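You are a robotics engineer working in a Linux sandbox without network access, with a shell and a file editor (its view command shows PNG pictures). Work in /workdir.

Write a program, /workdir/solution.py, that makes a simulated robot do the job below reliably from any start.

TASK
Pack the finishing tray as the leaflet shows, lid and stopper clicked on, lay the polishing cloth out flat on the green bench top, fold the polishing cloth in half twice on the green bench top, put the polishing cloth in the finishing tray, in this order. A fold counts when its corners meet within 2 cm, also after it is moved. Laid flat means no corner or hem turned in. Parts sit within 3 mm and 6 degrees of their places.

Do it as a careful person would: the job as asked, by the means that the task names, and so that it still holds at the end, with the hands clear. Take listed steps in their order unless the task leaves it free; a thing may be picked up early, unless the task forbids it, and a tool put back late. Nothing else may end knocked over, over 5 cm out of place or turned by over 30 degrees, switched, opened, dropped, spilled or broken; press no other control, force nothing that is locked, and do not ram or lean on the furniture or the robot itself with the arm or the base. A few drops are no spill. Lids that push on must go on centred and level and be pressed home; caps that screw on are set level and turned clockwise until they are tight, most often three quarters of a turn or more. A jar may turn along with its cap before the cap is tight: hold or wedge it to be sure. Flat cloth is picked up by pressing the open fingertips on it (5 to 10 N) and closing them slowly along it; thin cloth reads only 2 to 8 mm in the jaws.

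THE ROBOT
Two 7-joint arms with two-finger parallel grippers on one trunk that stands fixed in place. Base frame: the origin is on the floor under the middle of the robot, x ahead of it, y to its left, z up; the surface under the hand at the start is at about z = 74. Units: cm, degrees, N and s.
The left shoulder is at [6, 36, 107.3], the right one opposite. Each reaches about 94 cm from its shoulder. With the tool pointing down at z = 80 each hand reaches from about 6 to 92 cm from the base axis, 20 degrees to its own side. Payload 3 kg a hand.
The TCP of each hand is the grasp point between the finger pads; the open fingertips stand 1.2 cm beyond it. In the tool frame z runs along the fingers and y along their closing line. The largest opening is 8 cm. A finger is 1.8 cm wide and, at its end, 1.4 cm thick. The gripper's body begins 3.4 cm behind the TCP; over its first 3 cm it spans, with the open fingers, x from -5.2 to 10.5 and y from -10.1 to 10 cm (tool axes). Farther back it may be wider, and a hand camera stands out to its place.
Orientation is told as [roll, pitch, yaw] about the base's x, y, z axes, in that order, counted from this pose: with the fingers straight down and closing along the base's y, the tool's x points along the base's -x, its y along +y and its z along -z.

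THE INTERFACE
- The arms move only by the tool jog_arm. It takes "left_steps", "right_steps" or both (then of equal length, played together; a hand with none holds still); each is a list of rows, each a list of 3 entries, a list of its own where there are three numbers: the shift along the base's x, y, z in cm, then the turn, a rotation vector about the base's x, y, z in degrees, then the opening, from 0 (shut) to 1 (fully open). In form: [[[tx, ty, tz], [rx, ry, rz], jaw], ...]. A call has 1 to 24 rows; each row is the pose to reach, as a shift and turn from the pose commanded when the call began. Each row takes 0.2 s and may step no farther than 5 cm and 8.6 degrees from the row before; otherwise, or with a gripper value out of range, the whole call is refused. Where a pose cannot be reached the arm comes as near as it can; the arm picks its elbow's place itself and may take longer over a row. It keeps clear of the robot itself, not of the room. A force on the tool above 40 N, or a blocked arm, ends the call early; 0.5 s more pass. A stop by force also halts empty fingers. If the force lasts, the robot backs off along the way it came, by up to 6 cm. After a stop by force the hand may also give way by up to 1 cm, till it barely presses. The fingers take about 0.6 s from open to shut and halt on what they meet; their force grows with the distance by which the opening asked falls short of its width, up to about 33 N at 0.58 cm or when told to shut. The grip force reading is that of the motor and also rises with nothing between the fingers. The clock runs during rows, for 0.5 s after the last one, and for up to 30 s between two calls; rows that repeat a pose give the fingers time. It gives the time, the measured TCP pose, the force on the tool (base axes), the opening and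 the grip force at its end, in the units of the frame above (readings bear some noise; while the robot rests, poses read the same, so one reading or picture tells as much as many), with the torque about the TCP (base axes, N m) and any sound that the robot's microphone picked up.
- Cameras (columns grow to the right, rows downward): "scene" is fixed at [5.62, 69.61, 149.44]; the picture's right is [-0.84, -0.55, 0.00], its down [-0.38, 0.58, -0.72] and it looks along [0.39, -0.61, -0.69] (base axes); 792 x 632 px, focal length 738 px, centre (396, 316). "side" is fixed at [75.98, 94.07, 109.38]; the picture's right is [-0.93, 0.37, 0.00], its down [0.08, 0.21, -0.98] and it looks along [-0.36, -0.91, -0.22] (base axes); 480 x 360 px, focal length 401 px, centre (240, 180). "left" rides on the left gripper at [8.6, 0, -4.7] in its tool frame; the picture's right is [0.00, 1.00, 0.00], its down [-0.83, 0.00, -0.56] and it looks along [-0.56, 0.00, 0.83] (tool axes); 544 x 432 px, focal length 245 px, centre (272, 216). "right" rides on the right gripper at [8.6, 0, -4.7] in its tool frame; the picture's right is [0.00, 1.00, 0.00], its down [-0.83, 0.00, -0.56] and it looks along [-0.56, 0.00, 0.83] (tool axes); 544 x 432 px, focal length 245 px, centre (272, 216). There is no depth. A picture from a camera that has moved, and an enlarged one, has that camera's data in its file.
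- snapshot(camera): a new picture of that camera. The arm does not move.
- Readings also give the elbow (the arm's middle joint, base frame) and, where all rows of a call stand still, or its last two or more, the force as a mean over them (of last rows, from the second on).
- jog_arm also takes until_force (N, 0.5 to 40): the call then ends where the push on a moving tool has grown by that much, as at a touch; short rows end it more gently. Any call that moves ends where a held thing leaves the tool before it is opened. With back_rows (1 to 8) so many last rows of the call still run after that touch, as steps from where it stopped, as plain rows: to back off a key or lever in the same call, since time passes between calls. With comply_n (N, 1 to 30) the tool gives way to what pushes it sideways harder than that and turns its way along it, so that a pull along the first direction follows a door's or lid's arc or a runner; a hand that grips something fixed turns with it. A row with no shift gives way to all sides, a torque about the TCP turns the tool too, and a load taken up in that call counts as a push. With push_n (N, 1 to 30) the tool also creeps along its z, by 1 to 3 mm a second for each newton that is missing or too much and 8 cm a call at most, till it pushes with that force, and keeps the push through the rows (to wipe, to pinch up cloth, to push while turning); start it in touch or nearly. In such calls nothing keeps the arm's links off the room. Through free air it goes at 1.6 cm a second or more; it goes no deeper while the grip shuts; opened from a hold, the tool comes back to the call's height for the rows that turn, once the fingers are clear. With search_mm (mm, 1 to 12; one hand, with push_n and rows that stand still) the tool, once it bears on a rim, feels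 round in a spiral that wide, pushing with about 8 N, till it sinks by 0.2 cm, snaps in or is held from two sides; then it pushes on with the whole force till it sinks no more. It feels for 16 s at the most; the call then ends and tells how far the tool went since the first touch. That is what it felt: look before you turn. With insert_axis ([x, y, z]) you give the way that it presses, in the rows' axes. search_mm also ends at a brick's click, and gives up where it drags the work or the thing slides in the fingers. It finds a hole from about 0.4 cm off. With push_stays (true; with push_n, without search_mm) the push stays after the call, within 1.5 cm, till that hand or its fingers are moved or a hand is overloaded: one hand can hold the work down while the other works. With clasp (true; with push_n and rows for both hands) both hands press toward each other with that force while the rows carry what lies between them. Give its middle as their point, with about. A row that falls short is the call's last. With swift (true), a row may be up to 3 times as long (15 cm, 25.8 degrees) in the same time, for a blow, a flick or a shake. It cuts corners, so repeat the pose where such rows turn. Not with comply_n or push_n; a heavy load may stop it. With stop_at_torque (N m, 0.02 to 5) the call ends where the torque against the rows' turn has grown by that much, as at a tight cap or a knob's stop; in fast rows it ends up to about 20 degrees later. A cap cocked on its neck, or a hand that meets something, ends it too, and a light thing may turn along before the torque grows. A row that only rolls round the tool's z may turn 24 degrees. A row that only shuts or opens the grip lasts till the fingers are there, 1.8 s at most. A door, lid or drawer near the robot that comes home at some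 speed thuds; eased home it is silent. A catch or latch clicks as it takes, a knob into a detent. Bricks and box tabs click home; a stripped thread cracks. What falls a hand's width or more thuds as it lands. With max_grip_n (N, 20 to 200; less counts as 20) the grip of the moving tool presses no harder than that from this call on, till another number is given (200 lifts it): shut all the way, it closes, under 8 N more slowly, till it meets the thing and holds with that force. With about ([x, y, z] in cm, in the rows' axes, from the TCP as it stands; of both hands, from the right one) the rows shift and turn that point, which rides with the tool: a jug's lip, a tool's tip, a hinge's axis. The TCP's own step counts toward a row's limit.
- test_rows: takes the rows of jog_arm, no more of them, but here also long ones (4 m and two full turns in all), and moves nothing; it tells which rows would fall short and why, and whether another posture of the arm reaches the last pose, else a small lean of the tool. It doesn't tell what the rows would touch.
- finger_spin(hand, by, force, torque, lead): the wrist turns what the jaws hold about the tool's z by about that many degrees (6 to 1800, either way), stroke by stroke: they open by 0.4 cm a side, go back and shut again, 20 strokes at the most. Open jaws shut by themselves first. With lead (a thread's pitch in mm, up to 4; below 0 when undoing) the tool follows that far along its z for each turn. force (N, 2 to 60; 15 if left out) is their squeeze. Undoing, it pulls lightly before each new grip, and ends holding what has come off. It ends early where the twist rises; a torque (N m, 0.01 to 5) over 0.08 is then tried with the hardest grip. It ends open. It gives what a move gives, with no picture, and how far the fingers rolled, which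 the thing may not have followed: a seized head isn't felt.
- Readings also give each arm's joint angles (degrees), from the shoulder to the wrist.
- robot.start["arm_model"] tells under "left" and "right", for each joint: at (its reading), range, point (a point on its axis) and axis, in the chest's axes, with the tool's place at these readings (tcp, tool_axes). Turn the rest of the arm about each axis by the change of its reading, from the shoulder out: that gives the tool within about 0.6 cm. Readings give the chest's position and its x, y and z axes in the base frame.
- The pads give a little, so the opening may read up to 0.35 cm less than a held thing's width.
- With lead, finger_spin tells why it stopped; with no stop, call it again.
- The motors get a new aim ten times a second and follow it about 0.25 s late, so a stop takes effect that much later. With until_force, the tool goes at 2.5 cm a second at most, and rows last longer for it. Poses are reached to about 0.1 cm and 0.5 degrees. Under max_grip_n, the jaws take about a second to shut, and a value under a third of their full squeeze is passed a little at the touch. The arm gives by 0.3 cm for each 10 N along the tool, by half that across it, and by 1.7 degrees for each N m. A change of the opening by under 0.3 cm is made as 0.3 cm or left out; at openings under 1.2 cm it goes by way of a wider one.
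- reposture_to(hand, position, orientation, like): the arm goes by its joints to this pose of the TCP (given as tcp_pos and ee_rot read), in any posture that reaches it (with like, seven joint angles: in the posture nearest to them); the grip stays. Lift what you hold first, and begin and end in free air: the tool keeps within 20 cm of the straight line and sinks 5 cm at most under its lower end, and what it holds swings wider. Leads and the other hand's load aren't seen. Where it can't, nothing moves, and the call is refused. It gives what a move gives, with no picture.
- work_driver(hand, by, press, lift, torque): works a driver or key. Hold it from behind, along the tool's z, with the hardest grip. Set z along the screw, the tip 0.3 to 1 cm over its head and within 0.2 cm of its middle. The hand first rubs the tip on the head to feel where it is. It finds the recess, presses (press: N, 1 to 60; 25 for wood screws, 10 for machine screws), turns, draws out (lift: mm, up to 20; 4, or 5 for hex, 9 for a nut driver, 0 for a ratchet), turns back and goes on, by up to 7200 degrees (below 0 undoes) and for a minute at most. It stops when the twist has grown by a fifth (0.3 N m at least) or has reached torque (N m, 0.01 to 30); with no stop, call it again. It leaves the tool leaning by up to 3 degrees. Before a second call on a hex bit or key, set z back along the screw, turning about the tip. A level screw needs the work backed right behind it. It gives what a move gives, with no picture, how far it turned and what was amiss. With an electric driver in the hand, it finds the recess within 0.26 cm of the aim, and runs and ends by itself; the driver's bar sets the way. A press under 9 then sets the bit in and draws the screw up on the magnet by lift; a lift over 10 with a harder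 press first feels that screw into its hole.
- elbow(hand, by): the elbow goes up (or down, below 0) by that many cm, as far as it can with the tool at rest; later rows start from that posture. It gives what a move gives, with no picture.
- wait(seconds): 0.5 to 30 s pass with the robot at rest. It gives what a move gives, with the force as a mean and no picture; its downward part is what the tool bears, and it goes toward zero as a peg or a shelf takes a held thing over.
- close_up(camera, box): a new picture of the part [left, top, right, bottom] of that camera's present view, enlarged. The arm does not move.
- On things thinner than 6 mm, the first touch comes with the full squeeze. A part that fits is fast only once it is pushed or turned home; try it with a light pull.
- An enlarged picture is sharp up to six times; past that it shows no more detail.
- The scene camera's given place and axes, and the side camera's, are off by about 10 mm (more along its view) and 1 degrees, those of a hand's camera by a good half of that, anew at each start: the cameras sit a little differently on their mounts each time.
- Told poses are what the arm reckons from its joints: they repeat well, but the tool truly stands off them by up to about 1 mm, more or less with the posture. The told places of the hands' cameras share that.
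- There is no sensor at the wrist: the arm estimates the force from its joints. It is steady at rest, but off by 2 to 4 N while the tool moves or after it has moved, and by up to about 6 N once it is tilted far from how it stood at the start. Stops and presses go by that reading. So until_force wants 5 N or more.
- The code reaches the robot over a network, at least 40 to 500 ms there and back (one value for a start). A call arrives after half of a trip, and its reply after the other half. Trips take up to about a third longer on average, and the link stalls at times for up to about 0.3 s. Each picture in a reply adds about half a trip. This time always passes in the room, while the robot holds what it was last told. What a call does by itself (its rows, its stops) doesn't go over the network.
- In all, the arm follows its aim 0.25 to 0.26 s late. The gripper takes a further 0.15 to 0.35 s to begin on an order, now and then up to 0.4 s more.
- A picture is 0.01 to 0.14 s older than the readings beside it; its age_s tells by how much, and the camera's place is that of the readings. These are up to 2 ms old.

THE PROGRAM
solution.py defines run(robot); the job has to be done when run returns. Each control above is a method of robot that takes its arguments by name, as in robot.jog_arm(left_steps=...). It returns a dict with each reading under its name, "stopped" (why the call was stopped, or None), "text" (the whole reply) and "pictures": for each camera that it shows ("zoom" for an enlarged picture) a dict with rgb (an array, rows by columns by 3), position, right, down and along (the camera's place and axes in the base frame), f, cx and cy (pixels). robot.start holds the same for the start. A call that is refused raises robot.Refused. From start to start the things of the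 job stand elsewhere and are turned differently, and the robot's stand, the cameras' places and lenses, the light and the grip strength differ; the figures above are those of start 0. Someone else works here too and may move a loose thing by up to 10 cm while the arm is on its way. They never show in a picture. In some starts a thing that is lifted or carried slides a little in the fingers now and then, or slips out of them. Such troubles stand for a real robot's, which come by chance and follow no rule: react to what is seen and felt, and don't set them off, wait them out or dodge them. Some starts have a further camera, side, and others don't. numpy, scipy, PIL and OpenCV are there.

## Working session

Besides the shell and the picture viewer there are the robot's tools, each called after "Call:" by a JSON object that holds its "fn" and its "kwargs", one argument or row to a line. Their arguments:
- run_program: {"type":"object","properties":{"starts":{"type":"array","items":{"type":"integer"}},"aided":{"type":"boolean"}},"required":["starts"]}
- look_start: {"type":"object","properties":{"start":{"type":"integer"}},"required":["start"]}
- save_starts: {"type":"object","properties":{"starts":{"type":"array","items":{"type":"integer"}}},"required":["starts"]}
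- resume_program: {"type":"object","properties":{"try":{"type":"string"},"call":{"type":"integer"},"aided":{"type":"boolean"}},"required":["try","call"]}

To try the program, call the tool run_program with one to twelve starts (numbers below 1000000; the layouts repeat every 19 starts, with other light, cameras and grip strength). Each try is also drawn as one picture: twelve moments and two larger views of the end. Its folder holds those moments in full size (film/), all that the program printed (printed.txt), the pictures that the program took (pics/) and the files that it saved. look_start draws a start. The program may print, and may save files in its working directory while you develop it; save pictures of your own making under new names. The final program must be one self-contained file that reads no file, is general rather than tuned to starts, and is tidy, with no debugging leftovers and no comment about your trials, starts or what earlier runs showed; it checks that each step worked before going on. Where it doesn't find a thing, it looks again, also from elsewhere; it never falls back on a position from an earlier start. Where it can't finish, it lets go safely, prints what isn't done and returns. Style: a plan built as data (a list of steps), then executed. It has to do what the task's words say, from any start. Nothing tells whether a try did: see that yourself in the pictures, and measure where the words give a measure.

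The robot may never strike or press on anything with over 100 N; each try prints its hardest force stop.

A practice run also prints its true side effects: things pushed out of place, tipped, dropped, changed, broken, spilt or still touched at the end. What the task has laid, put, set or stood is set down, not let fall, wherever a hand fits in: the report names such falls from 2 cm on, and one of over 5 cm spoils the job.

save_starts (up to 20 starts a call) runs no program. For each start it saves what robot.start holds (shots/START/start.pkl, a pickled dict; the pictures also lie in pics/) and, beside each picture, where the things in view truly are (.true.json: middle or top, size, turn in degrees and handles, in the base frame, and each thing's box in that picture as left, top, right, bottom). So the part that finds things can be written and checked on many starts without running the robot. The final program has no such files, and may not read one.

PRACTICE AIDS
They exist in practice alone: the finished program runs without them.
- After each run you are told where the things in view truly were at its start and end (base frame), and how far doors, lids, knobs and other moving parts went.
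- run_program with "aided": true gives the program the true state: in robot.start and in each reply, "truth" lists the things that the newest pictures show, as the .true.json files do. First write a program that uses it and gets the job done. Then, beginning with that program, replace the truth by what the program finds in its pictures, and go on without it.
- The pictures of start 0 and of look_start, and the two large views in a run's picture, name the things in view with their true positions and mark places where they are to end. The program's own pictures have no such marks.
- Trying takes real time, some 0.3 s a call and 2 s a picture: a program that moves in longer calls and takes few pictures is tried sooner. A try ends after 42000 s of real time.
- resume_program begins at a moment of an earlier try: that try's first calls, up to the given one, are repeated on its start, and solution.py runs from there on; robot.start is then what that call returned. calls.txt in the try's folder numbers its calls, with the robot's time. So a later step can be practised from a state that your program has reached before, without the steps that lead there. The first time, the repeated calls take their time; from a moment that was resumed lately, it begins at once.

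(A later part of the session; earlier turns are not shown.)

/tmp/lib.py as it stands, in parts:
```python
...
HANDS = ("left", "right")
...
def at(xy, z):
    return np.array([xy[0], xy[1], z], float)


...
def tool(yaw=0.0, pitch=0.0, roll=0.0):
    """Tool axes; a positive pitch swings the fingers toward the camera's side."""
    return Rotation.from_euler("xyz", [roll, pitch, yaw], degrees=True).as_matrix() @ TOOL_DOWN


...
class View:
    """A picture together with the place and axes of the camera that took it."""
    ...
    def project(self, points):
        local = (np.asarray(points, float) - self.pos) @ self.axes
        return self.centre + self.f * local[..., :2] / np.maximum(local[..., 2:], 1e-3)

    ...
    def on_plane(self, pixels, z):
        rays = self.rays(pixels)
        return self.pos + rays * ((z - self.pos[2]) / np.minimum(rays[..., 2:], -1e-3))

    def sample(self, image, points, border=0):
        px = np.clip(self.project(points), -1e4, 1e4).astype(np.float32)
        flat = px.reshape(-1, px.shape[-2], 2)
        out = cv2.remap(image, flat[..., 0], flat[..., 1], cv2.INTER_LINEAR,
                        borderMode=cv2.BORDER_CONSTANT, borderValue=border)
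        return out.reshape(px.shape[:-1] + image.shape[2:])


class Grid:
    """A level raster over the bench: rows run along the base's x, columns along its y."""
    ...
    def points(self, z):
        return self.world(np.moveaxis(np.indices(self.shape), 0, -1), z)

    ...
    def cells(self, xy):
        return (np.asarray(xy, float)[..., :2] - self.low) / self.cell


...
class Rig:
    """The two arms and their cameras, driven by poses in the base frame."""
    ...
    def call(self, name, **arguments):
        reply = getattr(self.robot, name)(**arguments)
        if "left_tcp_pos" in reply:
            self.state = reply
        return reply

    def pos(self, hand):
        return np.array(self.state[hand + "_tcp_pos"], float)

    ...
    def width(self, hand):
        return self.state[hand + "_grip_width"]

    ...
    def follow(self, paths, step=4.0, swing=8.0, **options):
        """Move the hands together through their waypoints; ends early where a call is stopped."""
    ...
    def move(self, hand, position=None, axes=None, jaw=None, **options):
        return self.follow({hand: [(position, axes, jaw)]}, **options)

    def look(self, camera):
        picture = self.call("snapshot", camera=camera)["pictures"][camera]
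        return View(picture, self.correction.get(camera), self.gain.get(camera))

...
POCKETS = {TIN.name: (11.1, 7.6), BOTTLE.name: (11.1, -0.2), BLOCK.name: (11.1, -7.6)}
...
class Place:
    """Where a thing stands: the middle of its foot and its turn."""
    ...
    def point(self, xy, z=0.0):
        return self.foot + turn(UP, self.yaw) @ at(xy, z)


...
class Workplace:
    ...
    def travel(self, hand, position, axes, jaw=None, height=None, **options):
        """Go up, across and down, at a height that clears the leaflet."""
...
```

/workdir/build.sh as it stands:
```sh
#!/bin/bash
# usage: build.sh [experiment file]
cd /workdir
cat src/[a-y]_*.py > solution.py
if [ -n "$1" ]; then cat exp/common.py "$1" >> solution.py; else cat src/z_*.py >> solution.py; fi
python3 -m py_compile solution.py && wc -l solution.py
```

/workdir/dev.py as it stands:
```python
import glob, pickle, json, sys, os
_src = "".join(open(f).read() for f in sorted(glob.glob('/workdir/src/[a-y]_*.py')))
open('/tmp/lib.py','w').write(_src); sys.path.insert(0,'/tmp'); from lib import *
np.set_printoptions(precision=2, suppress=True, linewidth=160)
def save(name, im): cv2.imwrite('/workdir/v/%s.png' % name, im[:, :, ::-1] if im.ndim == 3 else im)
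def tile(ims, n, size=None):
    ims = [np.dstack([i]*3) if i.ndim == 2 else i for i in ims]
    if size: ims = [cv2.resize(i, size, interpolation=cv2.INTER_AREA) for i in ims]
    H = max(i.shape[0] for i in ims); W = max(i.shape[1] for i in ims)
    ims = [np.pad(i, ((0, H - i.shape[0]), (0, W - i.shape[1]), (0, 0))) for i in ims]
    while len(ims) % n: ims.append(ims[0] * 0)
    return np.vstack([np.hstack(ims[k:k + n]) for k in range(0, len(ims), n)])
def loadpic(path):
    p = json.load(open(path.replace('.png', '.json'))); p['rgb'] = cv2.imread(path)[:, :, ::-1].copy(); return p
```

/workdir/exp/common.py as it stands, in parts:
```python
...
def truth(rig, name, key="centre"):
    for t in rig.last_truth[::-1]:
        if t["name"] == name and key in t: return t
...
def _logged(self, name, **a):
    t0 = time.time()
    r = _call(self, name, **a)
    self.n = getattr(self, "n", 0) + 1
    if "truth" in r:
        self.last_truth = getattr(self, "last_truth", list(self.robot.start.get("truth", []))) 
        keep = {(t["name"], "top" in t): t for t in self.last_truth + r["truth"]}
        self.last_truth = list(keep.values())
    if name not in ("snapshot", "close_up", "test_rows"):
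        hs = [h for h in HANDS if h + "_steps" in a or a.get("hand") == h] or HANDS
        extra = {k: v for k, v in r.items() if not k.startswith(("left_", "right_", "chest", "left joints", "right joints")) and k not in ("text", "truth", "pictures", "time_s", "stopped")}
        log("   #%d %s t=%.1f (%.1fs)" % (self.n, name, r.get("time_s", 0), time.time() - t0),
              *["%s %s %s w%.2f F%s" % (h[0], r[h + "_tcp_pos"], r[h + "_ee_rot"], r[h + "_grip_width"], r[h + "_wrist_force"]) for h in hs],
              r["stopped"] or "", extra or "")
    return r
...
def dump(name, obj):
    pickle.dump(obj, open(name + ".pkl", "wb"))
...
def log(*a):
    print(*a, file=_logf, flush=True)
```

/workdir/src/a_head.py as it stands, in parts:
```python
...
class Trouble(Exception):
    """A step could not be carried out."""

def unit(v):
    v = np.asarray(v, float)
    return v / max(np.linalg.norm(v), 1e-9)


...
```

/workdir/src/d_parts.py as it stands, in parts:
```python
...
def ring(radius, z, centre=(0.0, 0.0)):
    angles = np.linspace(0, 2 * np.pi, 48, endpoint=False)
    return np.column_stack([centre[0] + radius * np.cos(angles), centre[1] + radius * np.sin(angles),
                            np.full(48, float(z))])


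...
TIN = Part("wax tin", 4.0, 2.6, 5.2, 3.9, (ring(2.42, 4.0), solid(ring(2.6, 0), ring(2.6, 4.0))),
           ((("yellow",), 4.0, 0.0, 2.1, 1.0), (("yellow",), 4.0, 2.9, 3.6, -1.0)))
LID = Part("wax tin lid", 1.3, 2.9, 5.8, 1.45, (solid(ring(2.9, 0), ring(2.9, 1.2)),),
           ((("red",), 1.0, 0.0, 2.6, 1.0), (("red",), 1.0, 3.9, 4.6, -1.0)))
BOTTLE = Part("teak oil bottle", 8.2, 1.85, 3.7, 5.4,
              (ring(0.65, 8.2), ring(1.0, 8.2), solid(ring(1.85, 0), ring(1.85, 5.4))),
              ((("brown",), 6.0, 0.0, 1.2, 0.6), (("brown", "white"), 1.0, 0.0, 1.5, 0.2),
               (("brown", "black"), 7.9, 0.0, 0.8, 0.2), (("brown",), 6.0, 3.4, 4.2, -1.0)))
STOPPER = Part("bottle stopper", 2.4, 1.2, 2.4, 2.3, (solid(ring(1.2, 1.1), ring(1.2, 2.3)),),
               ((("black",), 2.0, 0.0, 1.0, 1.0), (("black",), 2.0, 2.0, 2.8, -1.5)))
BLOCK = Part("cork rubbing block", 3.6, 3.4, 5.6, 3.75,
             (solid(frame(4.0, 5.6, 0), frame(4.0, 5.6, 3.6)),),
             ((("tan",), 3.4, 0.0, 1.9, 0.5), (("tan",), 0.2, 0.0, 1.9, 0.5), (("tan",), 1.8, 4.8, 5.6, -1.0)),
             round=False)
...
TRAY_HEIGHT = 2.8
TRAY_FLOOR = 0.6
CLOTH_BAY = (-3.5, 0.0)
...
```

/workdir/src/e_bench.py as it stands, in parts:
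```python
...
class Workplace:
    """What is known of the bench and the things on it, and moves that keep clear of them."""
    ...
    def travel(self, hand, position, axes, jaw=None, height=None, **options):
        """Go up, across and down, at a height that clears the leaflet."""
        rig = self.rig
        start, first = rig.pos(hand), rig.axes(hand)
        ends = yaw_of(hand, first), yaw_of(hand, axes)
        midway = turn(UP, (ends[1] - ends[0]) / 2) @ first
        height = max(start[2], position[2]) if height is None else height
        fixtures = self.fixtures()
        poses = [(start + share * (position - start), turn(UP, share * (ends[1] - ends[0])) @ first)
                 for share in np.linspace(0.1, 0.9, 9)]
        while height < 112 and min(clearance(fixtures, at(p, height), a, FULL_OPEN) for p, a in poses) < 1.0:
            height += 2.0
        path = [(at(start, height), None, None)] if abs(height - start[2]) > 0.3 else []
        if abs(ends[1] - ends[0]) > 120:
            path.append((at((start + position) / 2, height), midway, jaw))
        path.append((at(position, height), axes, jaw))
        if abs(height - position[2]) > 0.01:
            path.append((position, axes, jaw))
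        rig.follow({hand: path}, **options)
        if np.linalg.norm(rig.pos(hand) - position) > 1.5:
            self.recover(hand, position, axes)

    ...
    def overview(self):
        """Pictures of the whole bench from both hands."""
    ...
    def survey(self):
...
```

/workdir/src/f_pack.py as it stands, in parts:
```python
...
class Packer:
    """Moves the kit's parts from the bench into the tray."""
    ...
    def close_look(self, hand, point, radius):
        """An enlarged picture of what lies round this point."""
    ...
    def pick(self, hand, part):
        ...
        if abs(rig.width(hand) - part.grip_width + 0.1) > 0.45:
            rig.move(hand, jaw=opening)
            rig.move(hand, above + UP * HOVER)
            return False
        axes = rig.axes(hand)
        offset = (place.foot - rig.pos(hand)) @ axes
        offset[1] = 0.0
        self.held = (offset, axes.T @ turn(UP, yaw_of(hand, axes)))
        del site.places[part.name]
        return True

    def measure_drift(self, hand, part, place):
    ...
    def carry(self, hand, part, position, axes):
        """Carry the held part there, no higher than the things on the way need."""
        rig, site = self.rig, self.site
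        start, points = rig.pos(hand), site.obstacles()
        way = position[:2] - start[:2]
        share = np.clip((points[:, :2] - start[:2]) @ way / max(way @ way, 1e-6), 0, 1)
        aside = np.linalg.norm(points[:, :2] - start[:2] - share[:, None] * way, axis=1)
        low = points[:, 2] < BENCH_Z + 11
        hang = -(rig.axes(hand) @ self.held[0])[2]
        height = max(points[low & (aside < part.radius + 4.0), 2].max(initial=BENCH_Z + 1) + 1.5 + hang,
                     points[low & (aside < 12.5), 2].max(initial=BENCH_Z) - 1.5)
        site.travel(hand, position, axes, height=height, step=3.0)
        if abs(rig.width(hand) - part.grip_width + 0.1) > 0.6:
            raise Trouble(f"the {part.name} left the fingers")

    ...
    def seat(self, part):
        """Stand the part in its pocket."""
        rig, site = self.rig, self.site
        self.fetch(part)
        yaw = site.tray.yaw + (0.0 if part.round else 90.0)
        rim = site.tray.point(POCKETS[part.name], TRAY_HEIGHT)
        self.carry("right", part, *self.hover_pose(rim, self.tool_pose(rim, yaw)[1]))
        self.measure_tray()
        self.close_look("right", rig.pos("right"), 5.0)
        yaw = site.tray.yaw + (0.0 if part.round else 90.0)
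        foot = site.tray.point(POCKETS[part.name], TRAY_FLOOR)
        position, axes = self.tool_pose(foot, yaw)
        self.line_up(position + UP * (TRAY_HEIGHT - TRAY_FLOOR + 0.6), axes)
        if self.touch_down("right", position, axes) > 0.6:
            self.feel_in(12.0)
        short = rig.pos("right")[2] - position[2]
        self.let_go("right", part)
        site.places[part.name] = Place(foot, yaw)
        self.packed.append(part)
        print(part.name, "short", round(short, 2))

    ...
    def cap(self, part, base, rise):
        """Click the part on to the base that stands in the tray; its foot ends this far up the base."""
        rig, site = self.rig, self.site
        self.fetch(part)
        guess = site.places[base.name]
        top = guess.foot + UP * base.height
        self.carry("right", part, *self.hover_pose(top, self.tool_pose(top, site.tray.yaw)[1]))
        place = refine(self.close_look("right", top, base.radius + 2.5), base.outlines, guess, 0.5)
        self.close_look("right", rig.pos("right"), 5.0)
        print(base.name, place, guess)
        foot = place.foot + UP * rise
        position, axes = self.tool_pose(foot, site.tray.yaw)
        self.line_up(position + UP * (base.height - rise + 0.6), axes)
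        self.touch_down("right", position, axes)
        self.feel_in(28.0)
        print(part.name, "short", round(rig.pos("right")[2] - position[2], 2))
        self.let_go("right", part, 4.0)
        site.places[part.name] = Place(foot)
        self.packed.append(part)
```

View /workdir/v/a.png

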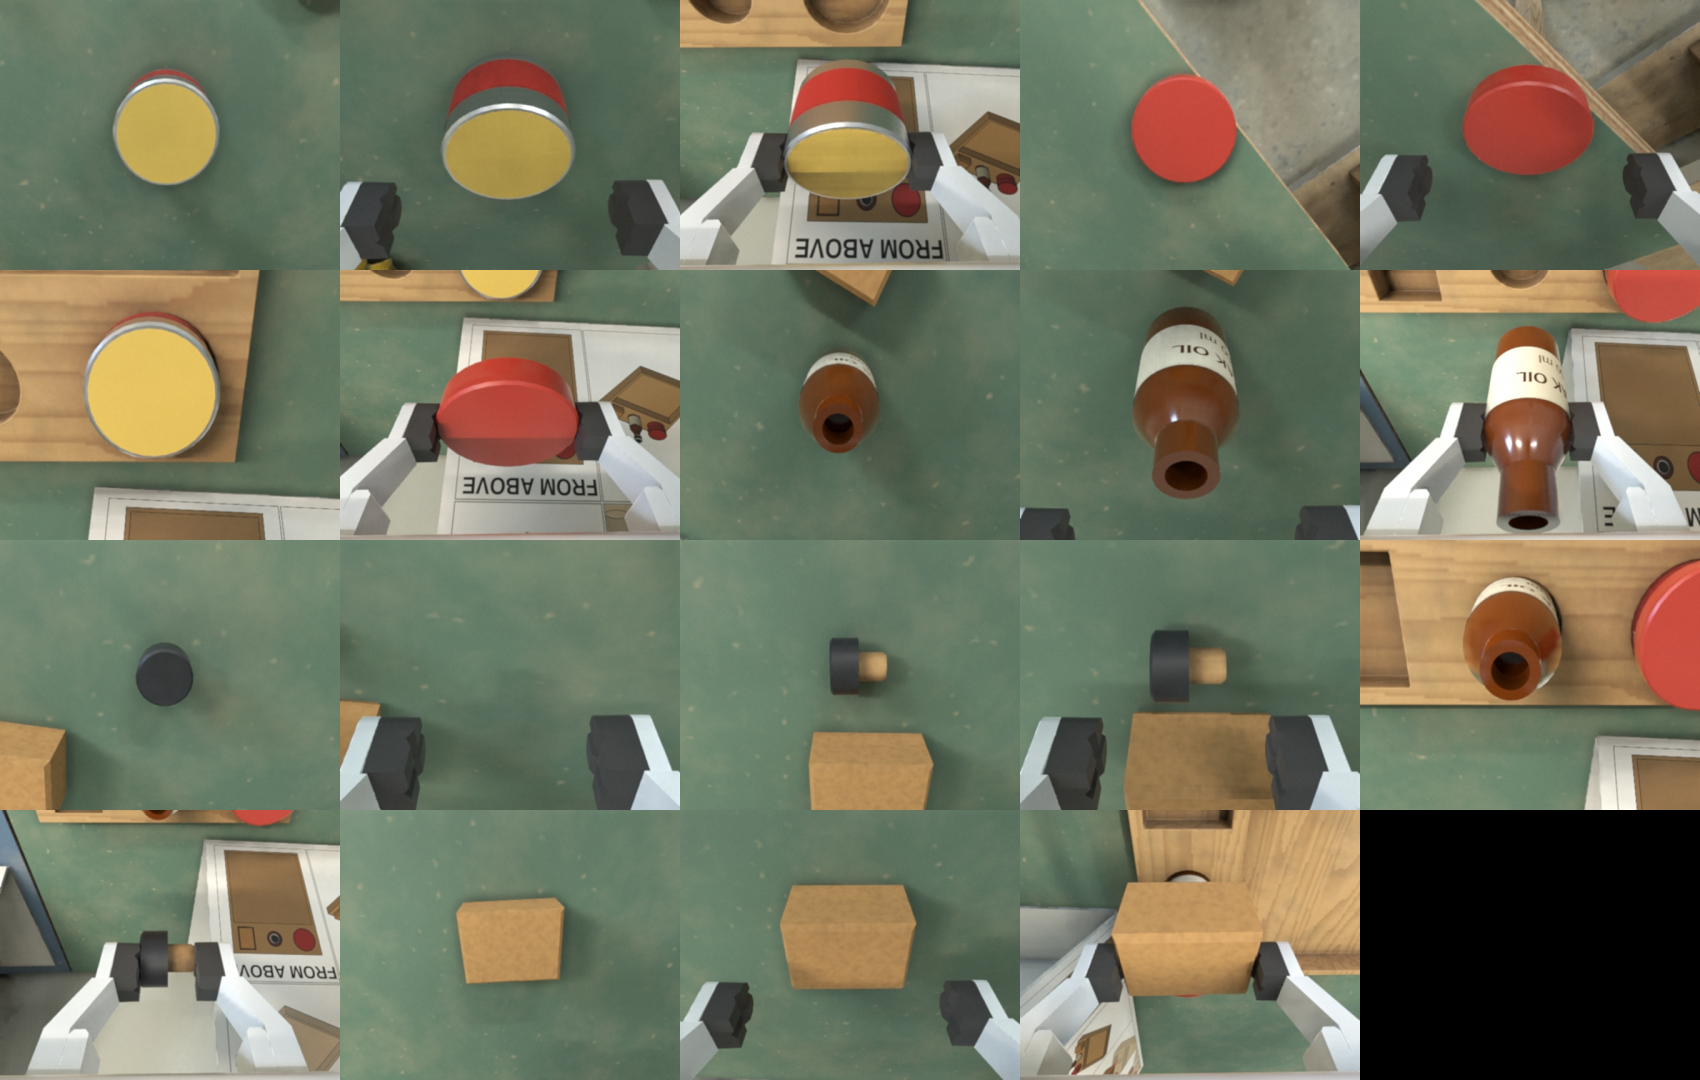

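```bash
cd /workdir; python3 - <<'EOF'
import re
def sub(f,a,b,n=1):
    s=open(f).read(); assert a in s,(f,a); open(f,'w').write(s.replace(a,b) if n==0 else s.replace(a,b,n))
sub('src/d_parts.py','TRAY_FLOOR = 0.6','BAY_FLOOR = 0.6\nPOCKET_FLOOR = 1.2')
sub('src/f_pack.py','TRAY_FLOOR','POCKET_FLOOR',0)
sub('src/d_parts.py','ring(1.2, 1.1), ring(1.2, 2.3)','ring(1.2, 1.2), ring(1.2, 2.3)')
sub('src/a_head.py','''def unit(''','''class Slipped(Trouble):
    """What the hand held has left the fingers."""


def unit(''')
sub('src/e_bench.py','''        rig.follow({hand: path}, **options)
''','''        if "left the tool" in (rig.follow({hand: path}, **options)["stopped"] or ""):
            raise Slipped(f"the {hand} hand lost its load")
''')
sub('src/f_pack.py','raise Trouble(f"the {part.name} left the fingers")','raise Slipped(f"the {part.name} left the fingers")')
sub('src/f_pack.py','''        del site.places[part.name]
''','''        del site.places[part.name]
        self.close_look(hand, rig.pos(hand), 5.0)
''')
sub('src/f_pack.py','''        print(base.name, place, guess)
''','''        log(base.name, place, guess)
''')
sub('src/f_pack.py','print(part.name','log(part.name',0)
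sub('exp/common.py','''r["stopped"] or "", extra or "")''','''(r["stopped"] or "")[:75], {k[:25]: v for k, v in extra.items() if not k.startswith("stopped")} or "")''')
sub('exp/common.py','''"   #%d %s t=%.1f (%.1fs)" % (self.n, name, r.get("time_s", 0), time.time() - t0)''','''"#%d %s t=%.0f (%.0fs)" % (self.n, name.replace("jog_arm", ""), r.get("time_s", 0), time.time() - t0)''')
EOF
cat > exp/e2.py <<'EOF'
def run(robot):
    rig = Rig(robot); rig.last_truth = robot.start.get("truth", [])
    site = Workplace(rig); site.survey()
    pk = Packer(site)
    for f, a in [(pk.seat, (TIN,)), (pk.cap, (LID, TIN, 3.15)), (pk.seat, (BOTTLE,)), (pk.cap, (STOPPER, BOTTLE, 7.0)), (pk.seat, (BLOCK,))]:
        for _ in range(3):
            try:
                f(*a); break
            except Slipped as e:
                print(e, a[0].name); site.places.pop(a[0].name, None)
            except Trouble as e:
                print(e); break
    views = site.overview()
    dump("site", dict(corr=rig.correction, gain=rig.gain, bench=site.bench, leaflet=site.leaflet, tray=(site.tray.foot, site.tray.yaw), n=rig.n, lens=rig.robot_lens))
    print("calls", rig.n)
EOF
./build.sh exp/e2.py
```

```text
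1000 solution.py
```

Call:
{"fn": "run_program", "kwargs": {
  "starts": [0,2,7,10,13,14],
  "aided": true
}}

```text
start 0: the program ran to its end; ended at 274 s after 151 calls; force stops 0; side effects: none; picture: runs/006_start0/film.png
truly, at the start (base frame, cm): wax tin middle [37.1, 35.8, 76.0], turned -122.0 degrees; teak oil bottle middle [62.5, 32.5, 78.1], turned 125.0 degrees; cork rubbing block middle [49.5, 9.6, 75.8], turned -16.0 degrees; wax tin lid middle [39.0, 20.8, 74.6], turned 173.0 degrees; bottle stopper middle [46.8, 15.8, 75.2], turned 102.0 degrees; polishing cloth middle [69.9, 19.3, 75.8], its own corners [[64.9, 27.5, 74.2], [57.7, 20.6, 74.1], [79.7, 15.6, 74.1], [72.0, 25.3, 74.1]], 27% lying open; green bench top top [58.5, -10.0, 74.0], turned -90.0 degrees; finishing tray top [43.5, -43.0, 74.6], turned -90.0 degrees; leaflet middle [74.0, -16.7, 87.3], turned -91.0 degrees; finishing tray middle [47.0, -43.0, 75.4], turned -90.0 degrees
truly, at the end (base frame, cm): wax tin middle [58.2, -36.0, 77.2], turned -143.0 degrees; teak oil bottle middle [58.2, -43.7, 79.3], turned 150.0 degrees; cork rubbing block middle [58.0, -51.2, 77.0], turned 88.0 degrees; wax tin lid middle [58.2, -36.0, 79.1], turned 152.0 degrees; bottle stopper middle [58.2, -43.7, 83.5], turned -1.0 degrees; polishing cloth middle [69.9, 19.3, 75.8], its own corners [[64.9, 27.5, 74.2], [57.7, 20.6, 74.1], [79.7, 15.6, 74.1], [72.0, 25.3, 74.1]], 27% lying open; green bench top top [58.5, -10.0, 74.0], turned -90.0 degrees; finishing tray top [43.5, -43.1, 74.6], turned -91.0 degrees; finishing tray middle [47.0, -43.2, 75.4], turned -91.0 degrees; leaflet middle [74.0, -16.7, 87.3], turned -91.0 degrees
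calls 151

start 2: the program ran to its end; ended at 307 s after 179 calls; force stops 0; side effects: none; picture: runs/006_start2/film.png
truly, at the start (base frame, cm): wax tin middle [40.1, 36.7, 76.0], turned -25.0 degrees; teak oil bottle middle [66.0, 49.0, 78.1], turned 96.0 degrees; cork rubbing block middle [61.5, 20.6, 75.8], turned 120.0 degrees; wax tin lid middle [49.4, 39.3, 74.6], turned -59.0 degrees; bottle stopper middle [46.2, 15.9, 75.2], turned -52.0 degrees; polishing cloth middle [70.7, 36.4, 75.8], its own corners [[63.7, 42.3, 74.1], [58.7, 35.1, 75.8], [78.6, 32.0, 74.0], [72.4, 45.9, 74.1]], 24% lying open; green bench top top [63.5, 5.0, 74.0], turned -90.0 degrees; finishing tray top [48.5, -28.0, 74.6], turned -90.0 degrees; leaflet middle [82.1, 0.1, 87.3], turned -89.0 degrees; finishing tray middle [52.0, -28.0, 75.4], turned -90.0 degrees
truly, at the end (base frame, cm): wax tin middle [63.0, -21.1, 77.2], turned -56.0 degrees; teak oil bottle middle [62.9, -28.8, 79.3], turned 102.0 degrees; cork rubbing block middle [62.8, -36.1, 77.0], turned 88.0 degrees; wax tin lid middle [63.0, -21.1, 79.1], turned -116.0 degrees; bottle stopper middle [35.9, 7.6, 75.2], turned -90.0 degrees; polishing cloth middle [70.7, 36.4, 75.8], its own corners [[63.7, 42.3, 74.1], [58.7, 35.1, 75.8], [78.6, 32.0, 74.0], [72.4, 45.9, 74.1]], 24% lying open; green bench top top [63.5, 5.0, 74.0], turned -90.0 degrees; finishing tray top [48.3, -28.1, 74.6], turned -91.0 degrees; finishing tray middle [51.8, -28.2, 75.4], turned -91.0 degrees
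the right hand lost its load bottle stopper
the bottle stopper is not in sight
calls 179

start 7: the program ran to its end; ended at 320 s after 191 calls; force stops 0; side effects: none; picture: runs/006_start7/film.png
truly, at the start (base frame, cm): wax tin middle [29.3, -3.5, 76.0], turned -31.0 degrees; teak oil bottle middle [46.2, 30.6, 78.1], turned -26.0 degrees; cork rubbing block middle [35.7, 16.3, 75.8], turned -70.0 degrees; wax tin lid middle [26.8, 17.4, 74.6], turned 5.0 degrees; bottle stopper middle [38.8, -3.5, 75.2], turned 30.0 degrees; polishing cloth middle [60.0, 20.0, 75.9], its own corners [[54.3, 25.5, 74.1], [48.6, 17.0, 74.4], [67.7, 13.7, 74.1], [64.4, 28.4, 74.1]], 25% lying open; green bench top top [48.5, -10.0, 74.0], turned -90.0 degrees; finishing tray top [33.5, -43.0, 74.6], turned -90.0 degrees; leaflet middle [66.1, -18.1, 87.3], turned -93.0 degrees; finishing tray middle [37.0, -43.0, 75.4], turned -90.0 degrees
truly, at the end (base frame, cm): wax tin middle [48.1, -36.0, 77.2], turned -41.0 degrees; teak oil bottle middle [28.7, -14.1, 78.1], turned 117.0 degrees; cork rubbing block middle [47.8, -51.2, 77.0], turned -91.0 degrees; wax tin lid middle [48.0, -36.0, 79.1], turned 8.0 degrees; bottle stopper middle [28.7, -14.1, 82.2], turned 15.0 degrees; polishing cloth middle [60.0, 20.0, 75.9], its own corners [[54.3, 25.5, 74.1], [48.6, 17.0, 74.4], [67.7, 13.7, 74.1], [64.4, 28.4, 74.1]], 25% lying open; green bench top top [48.5, -10.0, 74.0], turned -90.0 degrees; finishing tray top [33.3, -43.2, 74.6], turned -91.0 degrees; leaflet middle [66.1, -18.1, 87.3], turned -93.0 degrees; finishing tray middle [36.8, -43.3, 75.4], turned -91.0 degrees
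the teak oil bottle could not be picked up
calls 191

start 10: the program ran to its end; ended at 261 s after 136 calls; force stops 0; side effects: none; picture: runs/006_start10/film.png
truly, at the start (base frame, cm): wax tin middle [36.2, 40.7, 76.0], turned 96.0 degrees; teak oil bottle middle [27.4, 34.9, 78.1], turned 171.0 degrees; cork rubbing block middle [33.9, 2.5, 75.8], turned 162.0 degrees; wax tin lid middle [37.2, 13.6, 74.6], turned -70.0 degrees; bottle stopper middle [27.2, 15.5, 75.2], turned 50.0 degrees; polishing cloth middle [64.7, 24.9, 76.0], its own corners [[59.7, 30.5, 74.1], [53.0, 23.3, 74.5], [71.5, 25.0, 74.1], [72.9, 33.8, 74.1]], 25% lying open; green bench top top [53.5, -5.0, 74.0], turned -90.0 degrees; finishing tray top [38.5, -38.0, 74.6], turned -90.0 degrees; leaflet middle [72.4, -13.3, 87.3], turned -92.0 degrees; finishing tray middle [42.0, -38.0, 75.4], turned -90.0 degrees
truly, at the end (base frame, cm): wax tin middle [53.1, -31.0, 77.2], turned 67.0 degrees; teak oil bottle middle [53.1, -38.6, 79.3], turned 136.0 degrees; cork rubbing block middle [52.8, -46.1, 77.0], turned -92.0 degrees; wax tin lid middle [53.1, -31.0, 79.1], turned -97.0 degrees; bottle stopper middle [53.1, -38.7, 83.5], turned 0.0 degrees; polishing cloth middle [64.7, 24.9, 76.0], its own corners [[59.7, 30.5, 74.1], [53.0, 23.3, 74.5], [71.5, 25.0, 74.1], [72.9, 33.8, 74.1]], 25% lying open; green bench top top [53.5, -5.0, 74.0], turned -90.0 degrees; finishing tray top [38.4, -38.1, 74.6], turned -91.0 degrees; finishing tray middle [41.9, -38.2, 75.4], turned -91.0 degrees; leaflet middle [72.4, -13.3, 87.3], turned -92.0 degrees
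calls 136

start 13: the program ran to its end; ended at 314 s after 153 calls; force stops 0; side effects: none; picture: runs/006_start13/film.png
truly, at the start (base frame, cm): wax tin middle [53.4, 26.7, 76.0], turned -42.0 degrees; teak oil bottle middle [34.5, 27.0, 78.1], turned 100.0 degrees; cork rubbing block middle [52.6, 1.8, 75.8], turned -19.0 degrees; wax tin lid middle [48.2, -11.5, 74.6], turned -151.0 degrees; bottle stopper middle [43.3, -2.0, 75.2], turned -146.0 degrees; polishing cloth middle [74.9, 14.7, 76.0], its own corners [[69.1, 24.8, 74.3], [64.1, 15.5, 74.1], [82.9, 13.3, 74.1], [81.3, 21.9, 74.1]], 25% lying open; green bench top top [63.5, -15.0, 74.0], turned -90.0 degrees; finishing tray top [48.5, -48.0, 74.6], turned -90.0 degrees; leaflet middle [81.3, -20.0, 87.3], turned -93.0 degrees; finishing tray middle [52.0, -48.0, 75.4], turned -90.0 degrees
truly, at the end (base frame, cm): wax tin middle [62.9, -41.1, 77.2], turned -64.0 degrees; teak oil bottle middle [62.9, -48.9, 79.3], turned 58.0 degrees; cork rubbing block middle [62.6, -56.3, 77.0], turned 88.0 degrees; wax tin lid middle [62.9, -41.1, 79.1], turned -171.0 degrees; bottle stopper middle [62.9, -48.9, 83.5], turned -179.0 degrees; polishing cloth middle [74.9, 14.7, 76.0], its own corners [[69.1, 24.8, 74.3], [64.1, 15.5, 74.1], [82.9, 13.3, 74.1], [81.3, 21.9, 74.1]], 25% lying open; green bench top top [63.5, -15.0, 74.0], turned -90.0 degrees; finishing tray top [48.2, -48.3, 74.6], turned -91.0 degrees; finishing tray middle [51.7, -48.4, 75.4], turned -91.0 degrees
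the left hand lost its load wax tin
calls 153

start 14: the program ran to its end; ended at 352 s after 193 calls; force stops 1, the hardest at 46 N; side effects: none; picture: runs/006_start14/film.png
truly, at the start (base frame, cm): wax tin middle [45.1, 26.6, 76.0], turned 66.0 degrees; teak oil bottle middle [44.7, 0.8, 78.1], turned -115.0 degrees; cork rubbing block middle [47.2, 14.4, 75.8], turned -6.0 degrees; wax tin lid middle [64.7, 3.3, 74.6], turned -106.0 degrees; bottle stopper middle [54.8, 17.4, 75.2], turned 38.0 degrees; polishing cloth middle [71.0, 27.2, 76.1], its own corners [[65.1, 31.7, 74.1], [60.6, 22.1, 74.1], [81.2, 25.7, 74.3], [74.6, 36.9, 74.1]], 23% lying open; green bench top top [68.5, -10.0, 74.0], turned -90.0 degrees; finishing tray top [53.5, -43.0, 74.6], turned -90.0 degrees; finishing tray middle [57.0, -43.0, 75.4], turned -90.0 degrees; leaflet middle [87.3, -27.1, 87.3], turned -92.0 degrees
truly, at the end (base frame, cm): wax tin middle [68.0, -36.2, 77.2], turned 55.0 degrees; teak oil bottle middle [67.9, -43.9, 79.3], turned -152.0 degrees; cork rubbing block middle [67.7, -51.3, 77.0], turned 88.0 degrees; wax tin lid middle [67.9, -36.2, 79.1], turned -130.0 degrees; bottle stopper middle [75.6, -36.5, 75.2], turned -156.0 degrees; polishing cloth middle [71.0, 27.2, 76.1], its own corners [[65.1, 31.7, 74.1], [60.6, 22.1, 74.1], [81.2, 25.7, 74.3], [74.6, 36.9, 74.1]], 23% lying open; green bench top top [68.5, -10.0, 74.0], turned -90.0 degrees; finishing tray top [53.3, -43.3, 74.6], turned -91.0 degrees; finishing tray middle [56.8, -43.3, 75.4], turned -91.0 degrees
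calls 193
```

```bash
cd /workdir; grep -n "short" runs/006_start{0,10}/log.txt | cut -c1-80; sed -n '/^#4[2-9] /p' runs/006_start10/log.txt | cut -c1-200;  echo; grep -v "^#[0-9]* *t=[0-9.]* ([0-9.]*s) l.* r " runs/006_start7/log.txt | sed -n 28,48p | cut -c1-220
```

```text
runs/006_start0/log.txt:36:wax tin short 0.01
runs/006_start0/log.txt:49:wax tin lid short -0.06
runs/006_start0/log.txt:72:teak oil bottle short -0.02
runs/006_start0/log.txt:83:bottle stopper short 0.12
runs/006_start0/log.txt:99:cork rubbing block short -0.0
runs/006_start10/log.txt:34:wax tin short -0.0
runs/006_start10/log.txt:46:wax tin lid short 0.06
runs/006_start10/log.txt:59:teak oil bottle short 0.02
runs/006_start10/log.txt:72:bottle stopper short 0.19
runs/006_start10/log.txt:87:cork rubbing block short 0.02
#42  t=77 (4s) l [47.21, -6.07, 79.62] [0.3, 14.8, -19.8] w5.10 F[0.2, -0.8, -0.1]  
#43  t=79 (2s) l [47.19, -6.06, 78.15] [0.3, 15.1, -20.2] w5.10 F[-1.0, -1.6, 0.3] stopped in row 6 (left hand): the force on the tool changed by as much as w 
#44  t=80 (1s) l [47.1, -6.04, 78.16] [0.3, 15.1, -20.2] w6.60 F[-0.9, -1.0, 0.1]  
#45  t=82 (1s) l [47.14, -5.95, 87.13] [0.3, 15.1, -20.2] w6.60 F[-0.9, -2.7, -0.8]  
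#46  t=86 (2s) l [45.57, 20.88, 102.01] [0.6, 7.5, -10.1] w6.60 F[-0.1, -0.9, 0.2]  
#47  t=89 (2s) l [44.06, 47.99, 116.03] [-0.1, -0.1, 0.1] w6.60 F[0.0, -0.5, -1.1]  
#48  t=94 (3s) r [50.67, -4.25, 87.01] [0.1, 0.2, 26.1] w7.10 F[0.9, -0.5, 1.9]  

#68  t=129 (1s) r [47.71, -35.98, 83.42] [-0.3, -0.3, -0.1] w7.16 F[-1.3, -0.1, -0.9]  
#69  t=133 (2s) r [43.94, -48.02, 116.05] [0.2, -0.2, 0.3] w7.16 F[1.0, -0.5, -1.5]  
#70  t=136 (2s) l [49.91, 29.99, 91.25] [0.1, 0.0, -7.8] w5.69 F[0.4, 1.5, 0.0]  
#72  t=138 (1s) l [46.25, 30.53, 84.81] [0.1, 0.0, -7.8] w5.69 F[-1.9, 0.3, -1.2]  
#74  t=141 (2s) l [46.25, 30.57, 79.4] [0.1, 0.0, -7.9] w5.69 F[-0.7, -1.5, 0.7]  
#75  t=142 (1s) l [46.2, 30.56, 79.42] [0.1, 0.0, -7.8] w3.42 F[-0.2, -0.7, -0.2]  
#77  t=148 (5s) l [28.52, -14.06, 80.93] [-0.3, -0.2, -20.1] w3.42 F[0.6, -1.0, -0.9]  
#78  t=150 (3s) l [28.66, -14.01, 79.43] [0.1, 0.1, -20.0] w3.42 F[0.3, 0.9, 0.0] stopped in row 7 (left hand): the force on the tool changed by as much as w 
#79  t=151 (1s) l [28.66, -14.01, 79.42] [0.1, 0.1, -20.0] w5.12 F[0.2, 0.6, -0.1]  
#80  t=153 (1s) l [28.66, -13.96, 88.37] [0.1, 0.2, -20.0] w5.12 F[0.3, 0.3, -0.2]  
#81  t=155 (1s) l [31.42, -16.91, 91.27] [0.2, 0.3, -45.7] w5.71 F[0.9, -0.4, -0.7]  
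#83  t=156 (1s) l [28.61, -14.01, 84.89] [-0.1, -0.2, -45.6] w5.71 F[-0.1, 0.5, 0.4]  
#85  t=160 (2s) l [28.69, -14.03, 79.39] [-0.1, -0.2, -45.5] w5.71 F[-1.0, 0.7, -0.6]  
#86  t=161 (1s) l [28.69, -14.03, 79.39] [-0.1, -0.2, -45.5] w3.46 F[-1.0, 0.9, -0.4]  
#88  t=163 (2s) l [28.57, -14.0, 80.9] [0.0, 0.0, -20.3] w3.46 F[-1.1, 1.3, -0.8]  
#89  t=165 (2s) l [28.64, -14.07, 79.38] [-0.1, -0.3, -19.9] w3.46 F[-0.9, 0.9, 1.2] stopped in row 7 (left hand): the force on the tool changed by as much as w 
#90  t=166 (1s) l [28.64, -14.06, 79.38] [-0.1, -0.3, -19.9] w5.06 F[-0.9, 1.0, 1.6]  
#91  t=168 (1s) l [28.64, -13.99, 88.35] [-0.2, -0.3, -19.9] w5.06 F[-0.4, -1.2, -1.5]  
#92  t=170 (1s) l [31.37, -16.9, 91.25] [0.3, 0.0, -45.7] w5.59 F[-1.7, 0.5, -1.1]  
#94  t=172 (1s) l [28.6, -14.08, 84.87] [-0.4, 0.0, -45.5] w5.59 F[-1.4, 1.2, 0.5]  
#96  t=175 (2s) l [28.51, -14.0, 79.47] [0.1, 0.1, -45.8] w5.59 F[-1.1, 0.8, 0.1]  
```

```bash
cd /workdir; cat > t5.py <<'EOF'
from dev import *
ims=[]
for n in (0,2,7,10,13,14):
    run=f'runs/006_start{n}'; S=pickle.load(open(run+'/site.pkl','rb'))
    t=[t for f in glob.glob(f'shots/{n}/pics/*.true.json') for t in json.load(open(f))['things'] if 'cloth' in t['name']][0]
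    f=sorted(glob.glob(run+'/pics/*_left.png'))[-2]
    v=View(loadpic(f),S['corr']['left'],S['gain']['left'])
    c=np.array(t['centre'][:2]); g=Grid(c-17,c+17,0.07)
    im=v.sample(v.rgb,g.points(74.5)).copy()
    for k,p in enumerate(t['own_corners']):
        q=g.cells(v.on_plane(v.project(p),74.5)).astype(int); cv2.circle(im,(q[1],q[0]),5,(255,0,0),1); cv2.putText(im,str(k),(q[1]+6,q[0]),0,0.6,(255,0,0),2)
    ims.append(im)
save('a',tile(ims,3))
EOF
python3 t5.py
```

```text
(no output)
```

View /workdir/v/a.png

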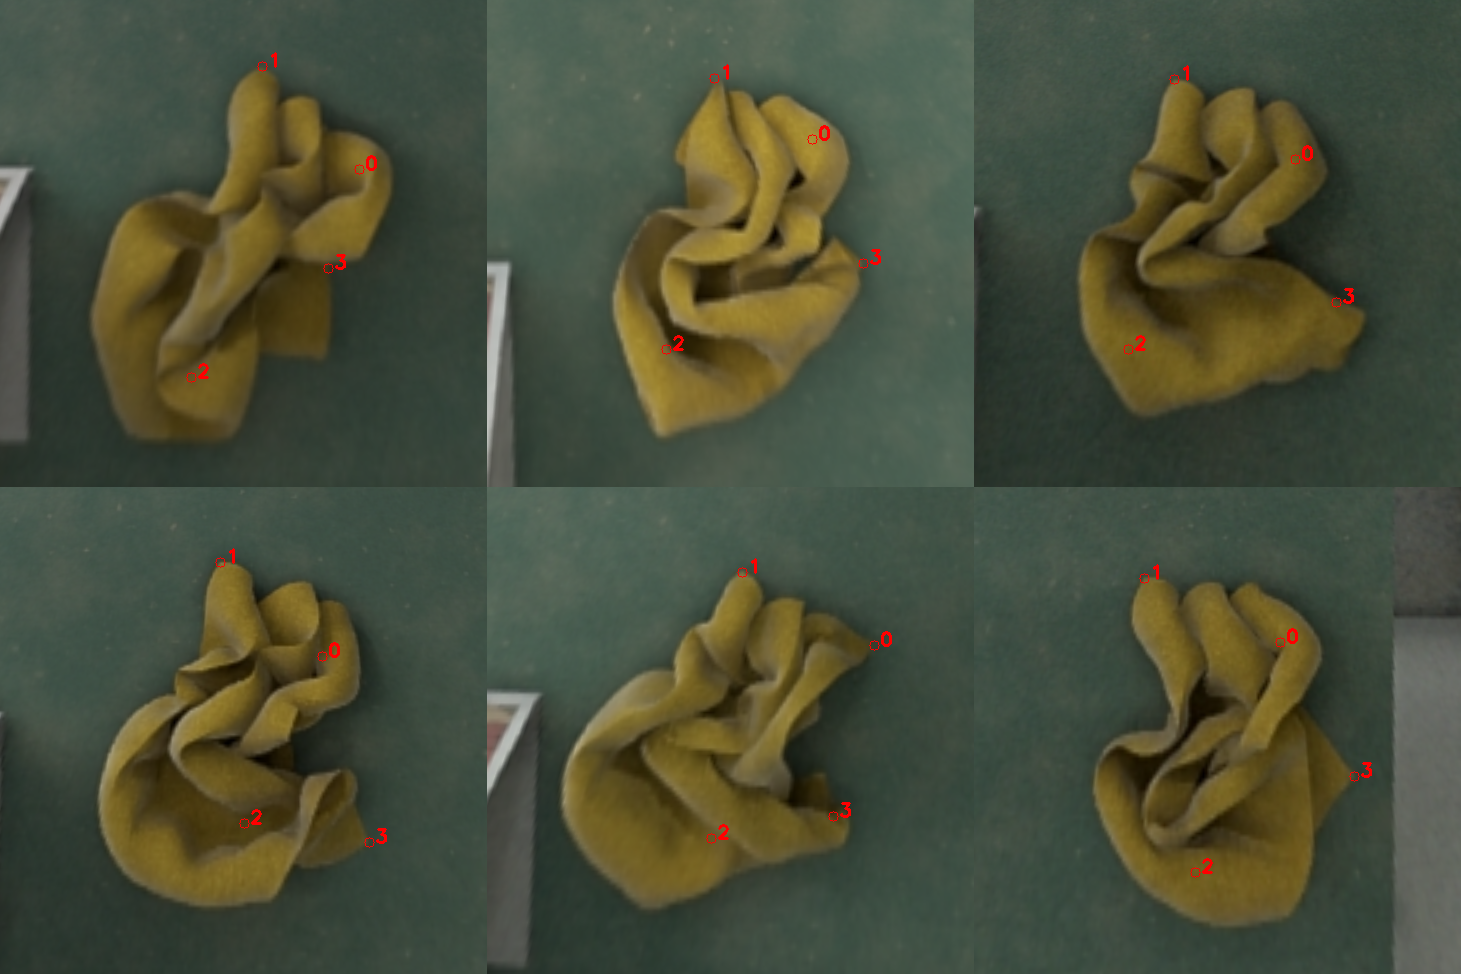

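```bash
cd /workdir; cat >> exp/common.py <<'EOF'
def resume(robot, folder):
    S = pickle.load(open("/workdir/runs/%s/site.pkl" % folder, "rb"))
    r = robot.wait(seconds=0.5)
    r["pictures"] = {h: dict(f=S["lens"][h]["f"], cx=S["lens"][h]["centre"][0], cy=S["lens"][h]["centre"][1]) for h in HANDS}
    robot.start = r
    rig = Rig(robot); rig.last_truth = r.get("truth", []); rig.n = 1
    for h in HANDS:
        if rig.width(h) < 1.5: rig.jaw[h] = 0.0
    rig.correction, rig.gain = S["corr"], S["gain"]
    site = Workplace(rig); site.bench, site.leaflet, site.tray = S["bench"], S["leaflet"], Place(*S["tray"])
    for p in (TIN, BOTTLE, BLOCK): site.places[p.name] = Place(site.tray.point(POCKETS[p.name], POCKET_FLOOR), 90)
    dump("site", S)
    return rig, site
def corners(rig, tag="", cam="scene"):
    if cam: rig.look(cam)
    t = truth(rig, "polishing cloth")
    if t is None: return None
    log("CLOTH", tag, t["own_corners"], "open", t["lies_open"], "top", t["top_z"])
    return np.array(t["own_corners"])
EOF
cat > exp/c1.py <<'EOF'
def run(robot):
    rig, site = resume(robot, "006_start0")
    C = corners(rig)
    p = C[1] + [1.5, -0.5, 0]
    site.travel("left", at(p, 84), tool(-10), 0.7)
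    rig.move("left", at(p, 75.0), step=0.5, until_force=7)
    rig.follow({"left": [(None, None, j) for j in np.linspace(0.7, 0, 8)]})
    rig.look("left")
    rig.move("left", at(p, 100), step=2); corners(rig)
    rig.move("left", [48, 12, 125], tool(0), step=2)
    rig.call("wait", seconds=2)
    site.travel("right", np.array([42., -30, 102]), tool(90, -45))
    corners(rig); rig.look("right"); rig.look("side")
    for yaw in (-45, -90, -135):
        rig.move("left", None, tool(yaw)); rig.call("wait", seconds=1)
        corners(rig, cam="right")
EOF
./build.sh exp/c1.py
```

```text
1020 solution.py
```

Call:
{"fn": "resume_program", "kwargs": {
  "try": "006_start0",
  "call": 151,
  "aided": true
}}

```text
start 0: the program ran to its end; ended at 310 s after 23 calls; force stops 0; side effects: polishing cloth is still touched; picture: runs/007_start0/film.png
truly, at the start (base frame, cm): wax tin middle [37.1, 35.8, 76.0], turned -122.0 degrees; teak oil bottle middle [62.5, 32.5, 78.1], turned 125.0 degrees; cork rubbing block middle [49.5, 9.6, 75.8], turned -16.0 degrees; wax tin lid middle [39.0, 20.8, 74.6], turned 173.0 degrees; bottle stopper middle [46.8, 15.8, 75.2], turned 102.0 degrees; polishing cloth middle [69.9, 19.3, 75.8], its own corners [[64.9, 27.5, 74.2], [57.7, 20.6, 74.1], [79.7, 15.6, 74.1], [72.0, 25.3, 74.1]], 27% lying open; green bench top top [58.5, -10.0, 74.0], turned -90.0 degrees; finishing tray top [43.5, -43.0, 74.6], turned -90.0 degrees; leaflet middle [74.0, -16.7, 87.3], turned -91.0 degrees; finishing tray middle [47.0, -43.0, 75.4], turned -90.0 degrees
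truly, at the end (base frame, cm): wax tin middle [58.2, -36.0, 77.2], turned -143.0 degrees; teak oil bottle middle [58.2, -43.7, 79.3], turned 150.0 degrees; cork rubbing block middle [58.0, -51.2, 77.0], turned 88.0 degrees; wax tin lid middle [58.2, -36.0, 79.1], turned 152.0 degrees; bottle stopper middle [58.2, -43.7, 83.5], turned -1.0 degrees; polishing cloth middle [46.6, 10.0, 107.1], its own corners [[43.8, 10.2, 100.4], [49.2, 13.2, 123.7], [45.1, 11.8, 98.8], [52.6, 5.7, 86.6]], 16% lying open; green bench top top [58.5, -10.0, 74.0], turned -90.0 degrees; finishing tray top [43.5, -43.1, 74.6], turned -91.0 degrees; finishing tray middle [47.0, -43.2, 75.4], turned -91.0 degrees; leaflet middle [74.0, -16.7, 87.3], turned -91.0 degrees
```

```bash
cd /workdir; cut -c1-200 runs/007_start0/log.txt; python3 -c "
from dev import *
fs=sorted(glob.glob('runs/007_start0/pics/*.png')); print([os.path.basename(f) for f in fs])
save('a',tile([loadpic(f)['rgb'] for f in fs[-9:]],3,(544,432)))
"
```

```text
CLOTH  [[64.9, 27.5, 74.2], [57.7, 20.6, 74.1], [79.7, 15.6, 74.1], [72.0, 25.3, 74.1]] open 0.27 top 80.2
#3  t=278 (2s) l [59.15, 20.15, 83.97] [0.1, -0.1, -10.2] w5.60 F[-0.5, 0.6, 1.5]  
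#4  t=282 (8s) l [59.34, 20.0, 75.34] [0.2, -0.1, -10.2] w5.60 F[-1.0, 0.1, 0.9] stopped in row 18 (left hand): the force on the tool changed by as much as  
#5  t=286 (13s) l [59.19, 20.03, 75.38] [0.2, -0.1, -10.1] w0.24 F[-0.4, -0.3, 0.5]  
#7  t=289 (13s) l [59.22, 20.09, 99.98] [0.2, -0.1, -10.2] w0.24 F[-0.9, 0.7, -1.2]  
CLOTH  [[58.4, 19.0, 74.3], [57.8, 20.4, 98.6], [59.6, 19.5, 74.1], [69.8, 25.8, 75.6]] open 0.19 top 101.3
#9  t=293 (13s) l [48.03, 12.02, 124.99] [-0.3, 0.2, 0.2] w0.24 F[0.1, -0.2, 0.4]  
#10 wait t=295 (8s) l [48.04, 12.02, 124.97] [-0.3, 0.2, 0.2] w0.24 F[0.0, -0.2, 0.4] r [46.04, -27.03, 112.05] [0.2, 27.9, 0.0] w8.00 F[0.4, 0.5, -0.3]  
#11  t=299 (13s) r [41.99, -30.01, 101.99] [-0.4, -45.0, 90.1] w8.00 F[2.2, -1.4, 1.8]  
CLOTH  [[51.6, 9.3, 99.2], [46.6, 12.0, 123.6], [49.9, 10.4, 98.8], [53.8, 18.5, 86.7]] open 0.16 top 126.3
#15  t=302 (7s) l [47.99, 12.02, 124.93] [0.4, -0.1, -44.7] w0.24 F[-0.5, -0.6, -0.1]  
#16 wait t=303 (5s) l [47.99, 12.02, 124.93] [0.4, -0.1, -45.1] w0.24 F[-0.2, -0.6, 0.0] r [41.97, -30.04, 101.97] [-0.3, -44.9, 90.0] w8.00 F[2.9, -0.4, 0.6]  
CLOTH  [[50.0, 8.0, 99.9], [47.0, 13.1, 123.6], [48.5, 8.9, 98.6], [53.5, 17.0, 86.5]] open 0.16 top 126.3
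#18  t=305 (7s) l [47.98, 12.04, 124.96] [0.0, 0.1, -89.8] w0.24 F[0.3, 1.4, 0.7]  
#19 wait t=306 (5s) l [47.99, 12.02, 124.95] [0.0, 0.1, -89.6] w0.24 F[0.1, 1.3, 0.6] r [41.97, -30.04, 101.97] [-0.3, -44.9, 90.0] w8.00 F[2.4, -0.5, 1.0]  
CLOTH  [[46.2, 7.9, 100.1], [48.0, 13.6, 123.6], [46.1, 9.7, 98.7], [55.8, 10.3, 86.5]] open 0.16 top 126.4
#21  t=308 (7s) l [48.02, 12.07, 124.99] [-0.1, -0.3, -135.1] w0.20 F[-0.3, -0.1, 0.9]  
#22 wait t=310 (4s) l [48.0, 12.03, 124.98] [-0.1, -0.3, -135.0] w0.20 F[-0.2, -0.2, 1.1] r [41.97, -30.02, 101.98] [-0.3, -44.9, 90.0] w8.00 F[1.4, -0.5, 2.1]  
CLOTH  [[43.8, 10.2, 100.4], [49.2, 13.2, 123.7], [45.1, 11.8, 98.8], [52.5, 5.8, 86.6]] open 0.16 top 126.4
['178_right.png', '180_scene.png', '184_left.png', '186_scene.png', '190_scene.png', '191_right.png', '192_side.png', '195_right.png', '198_right.png', '201_right.png']
```

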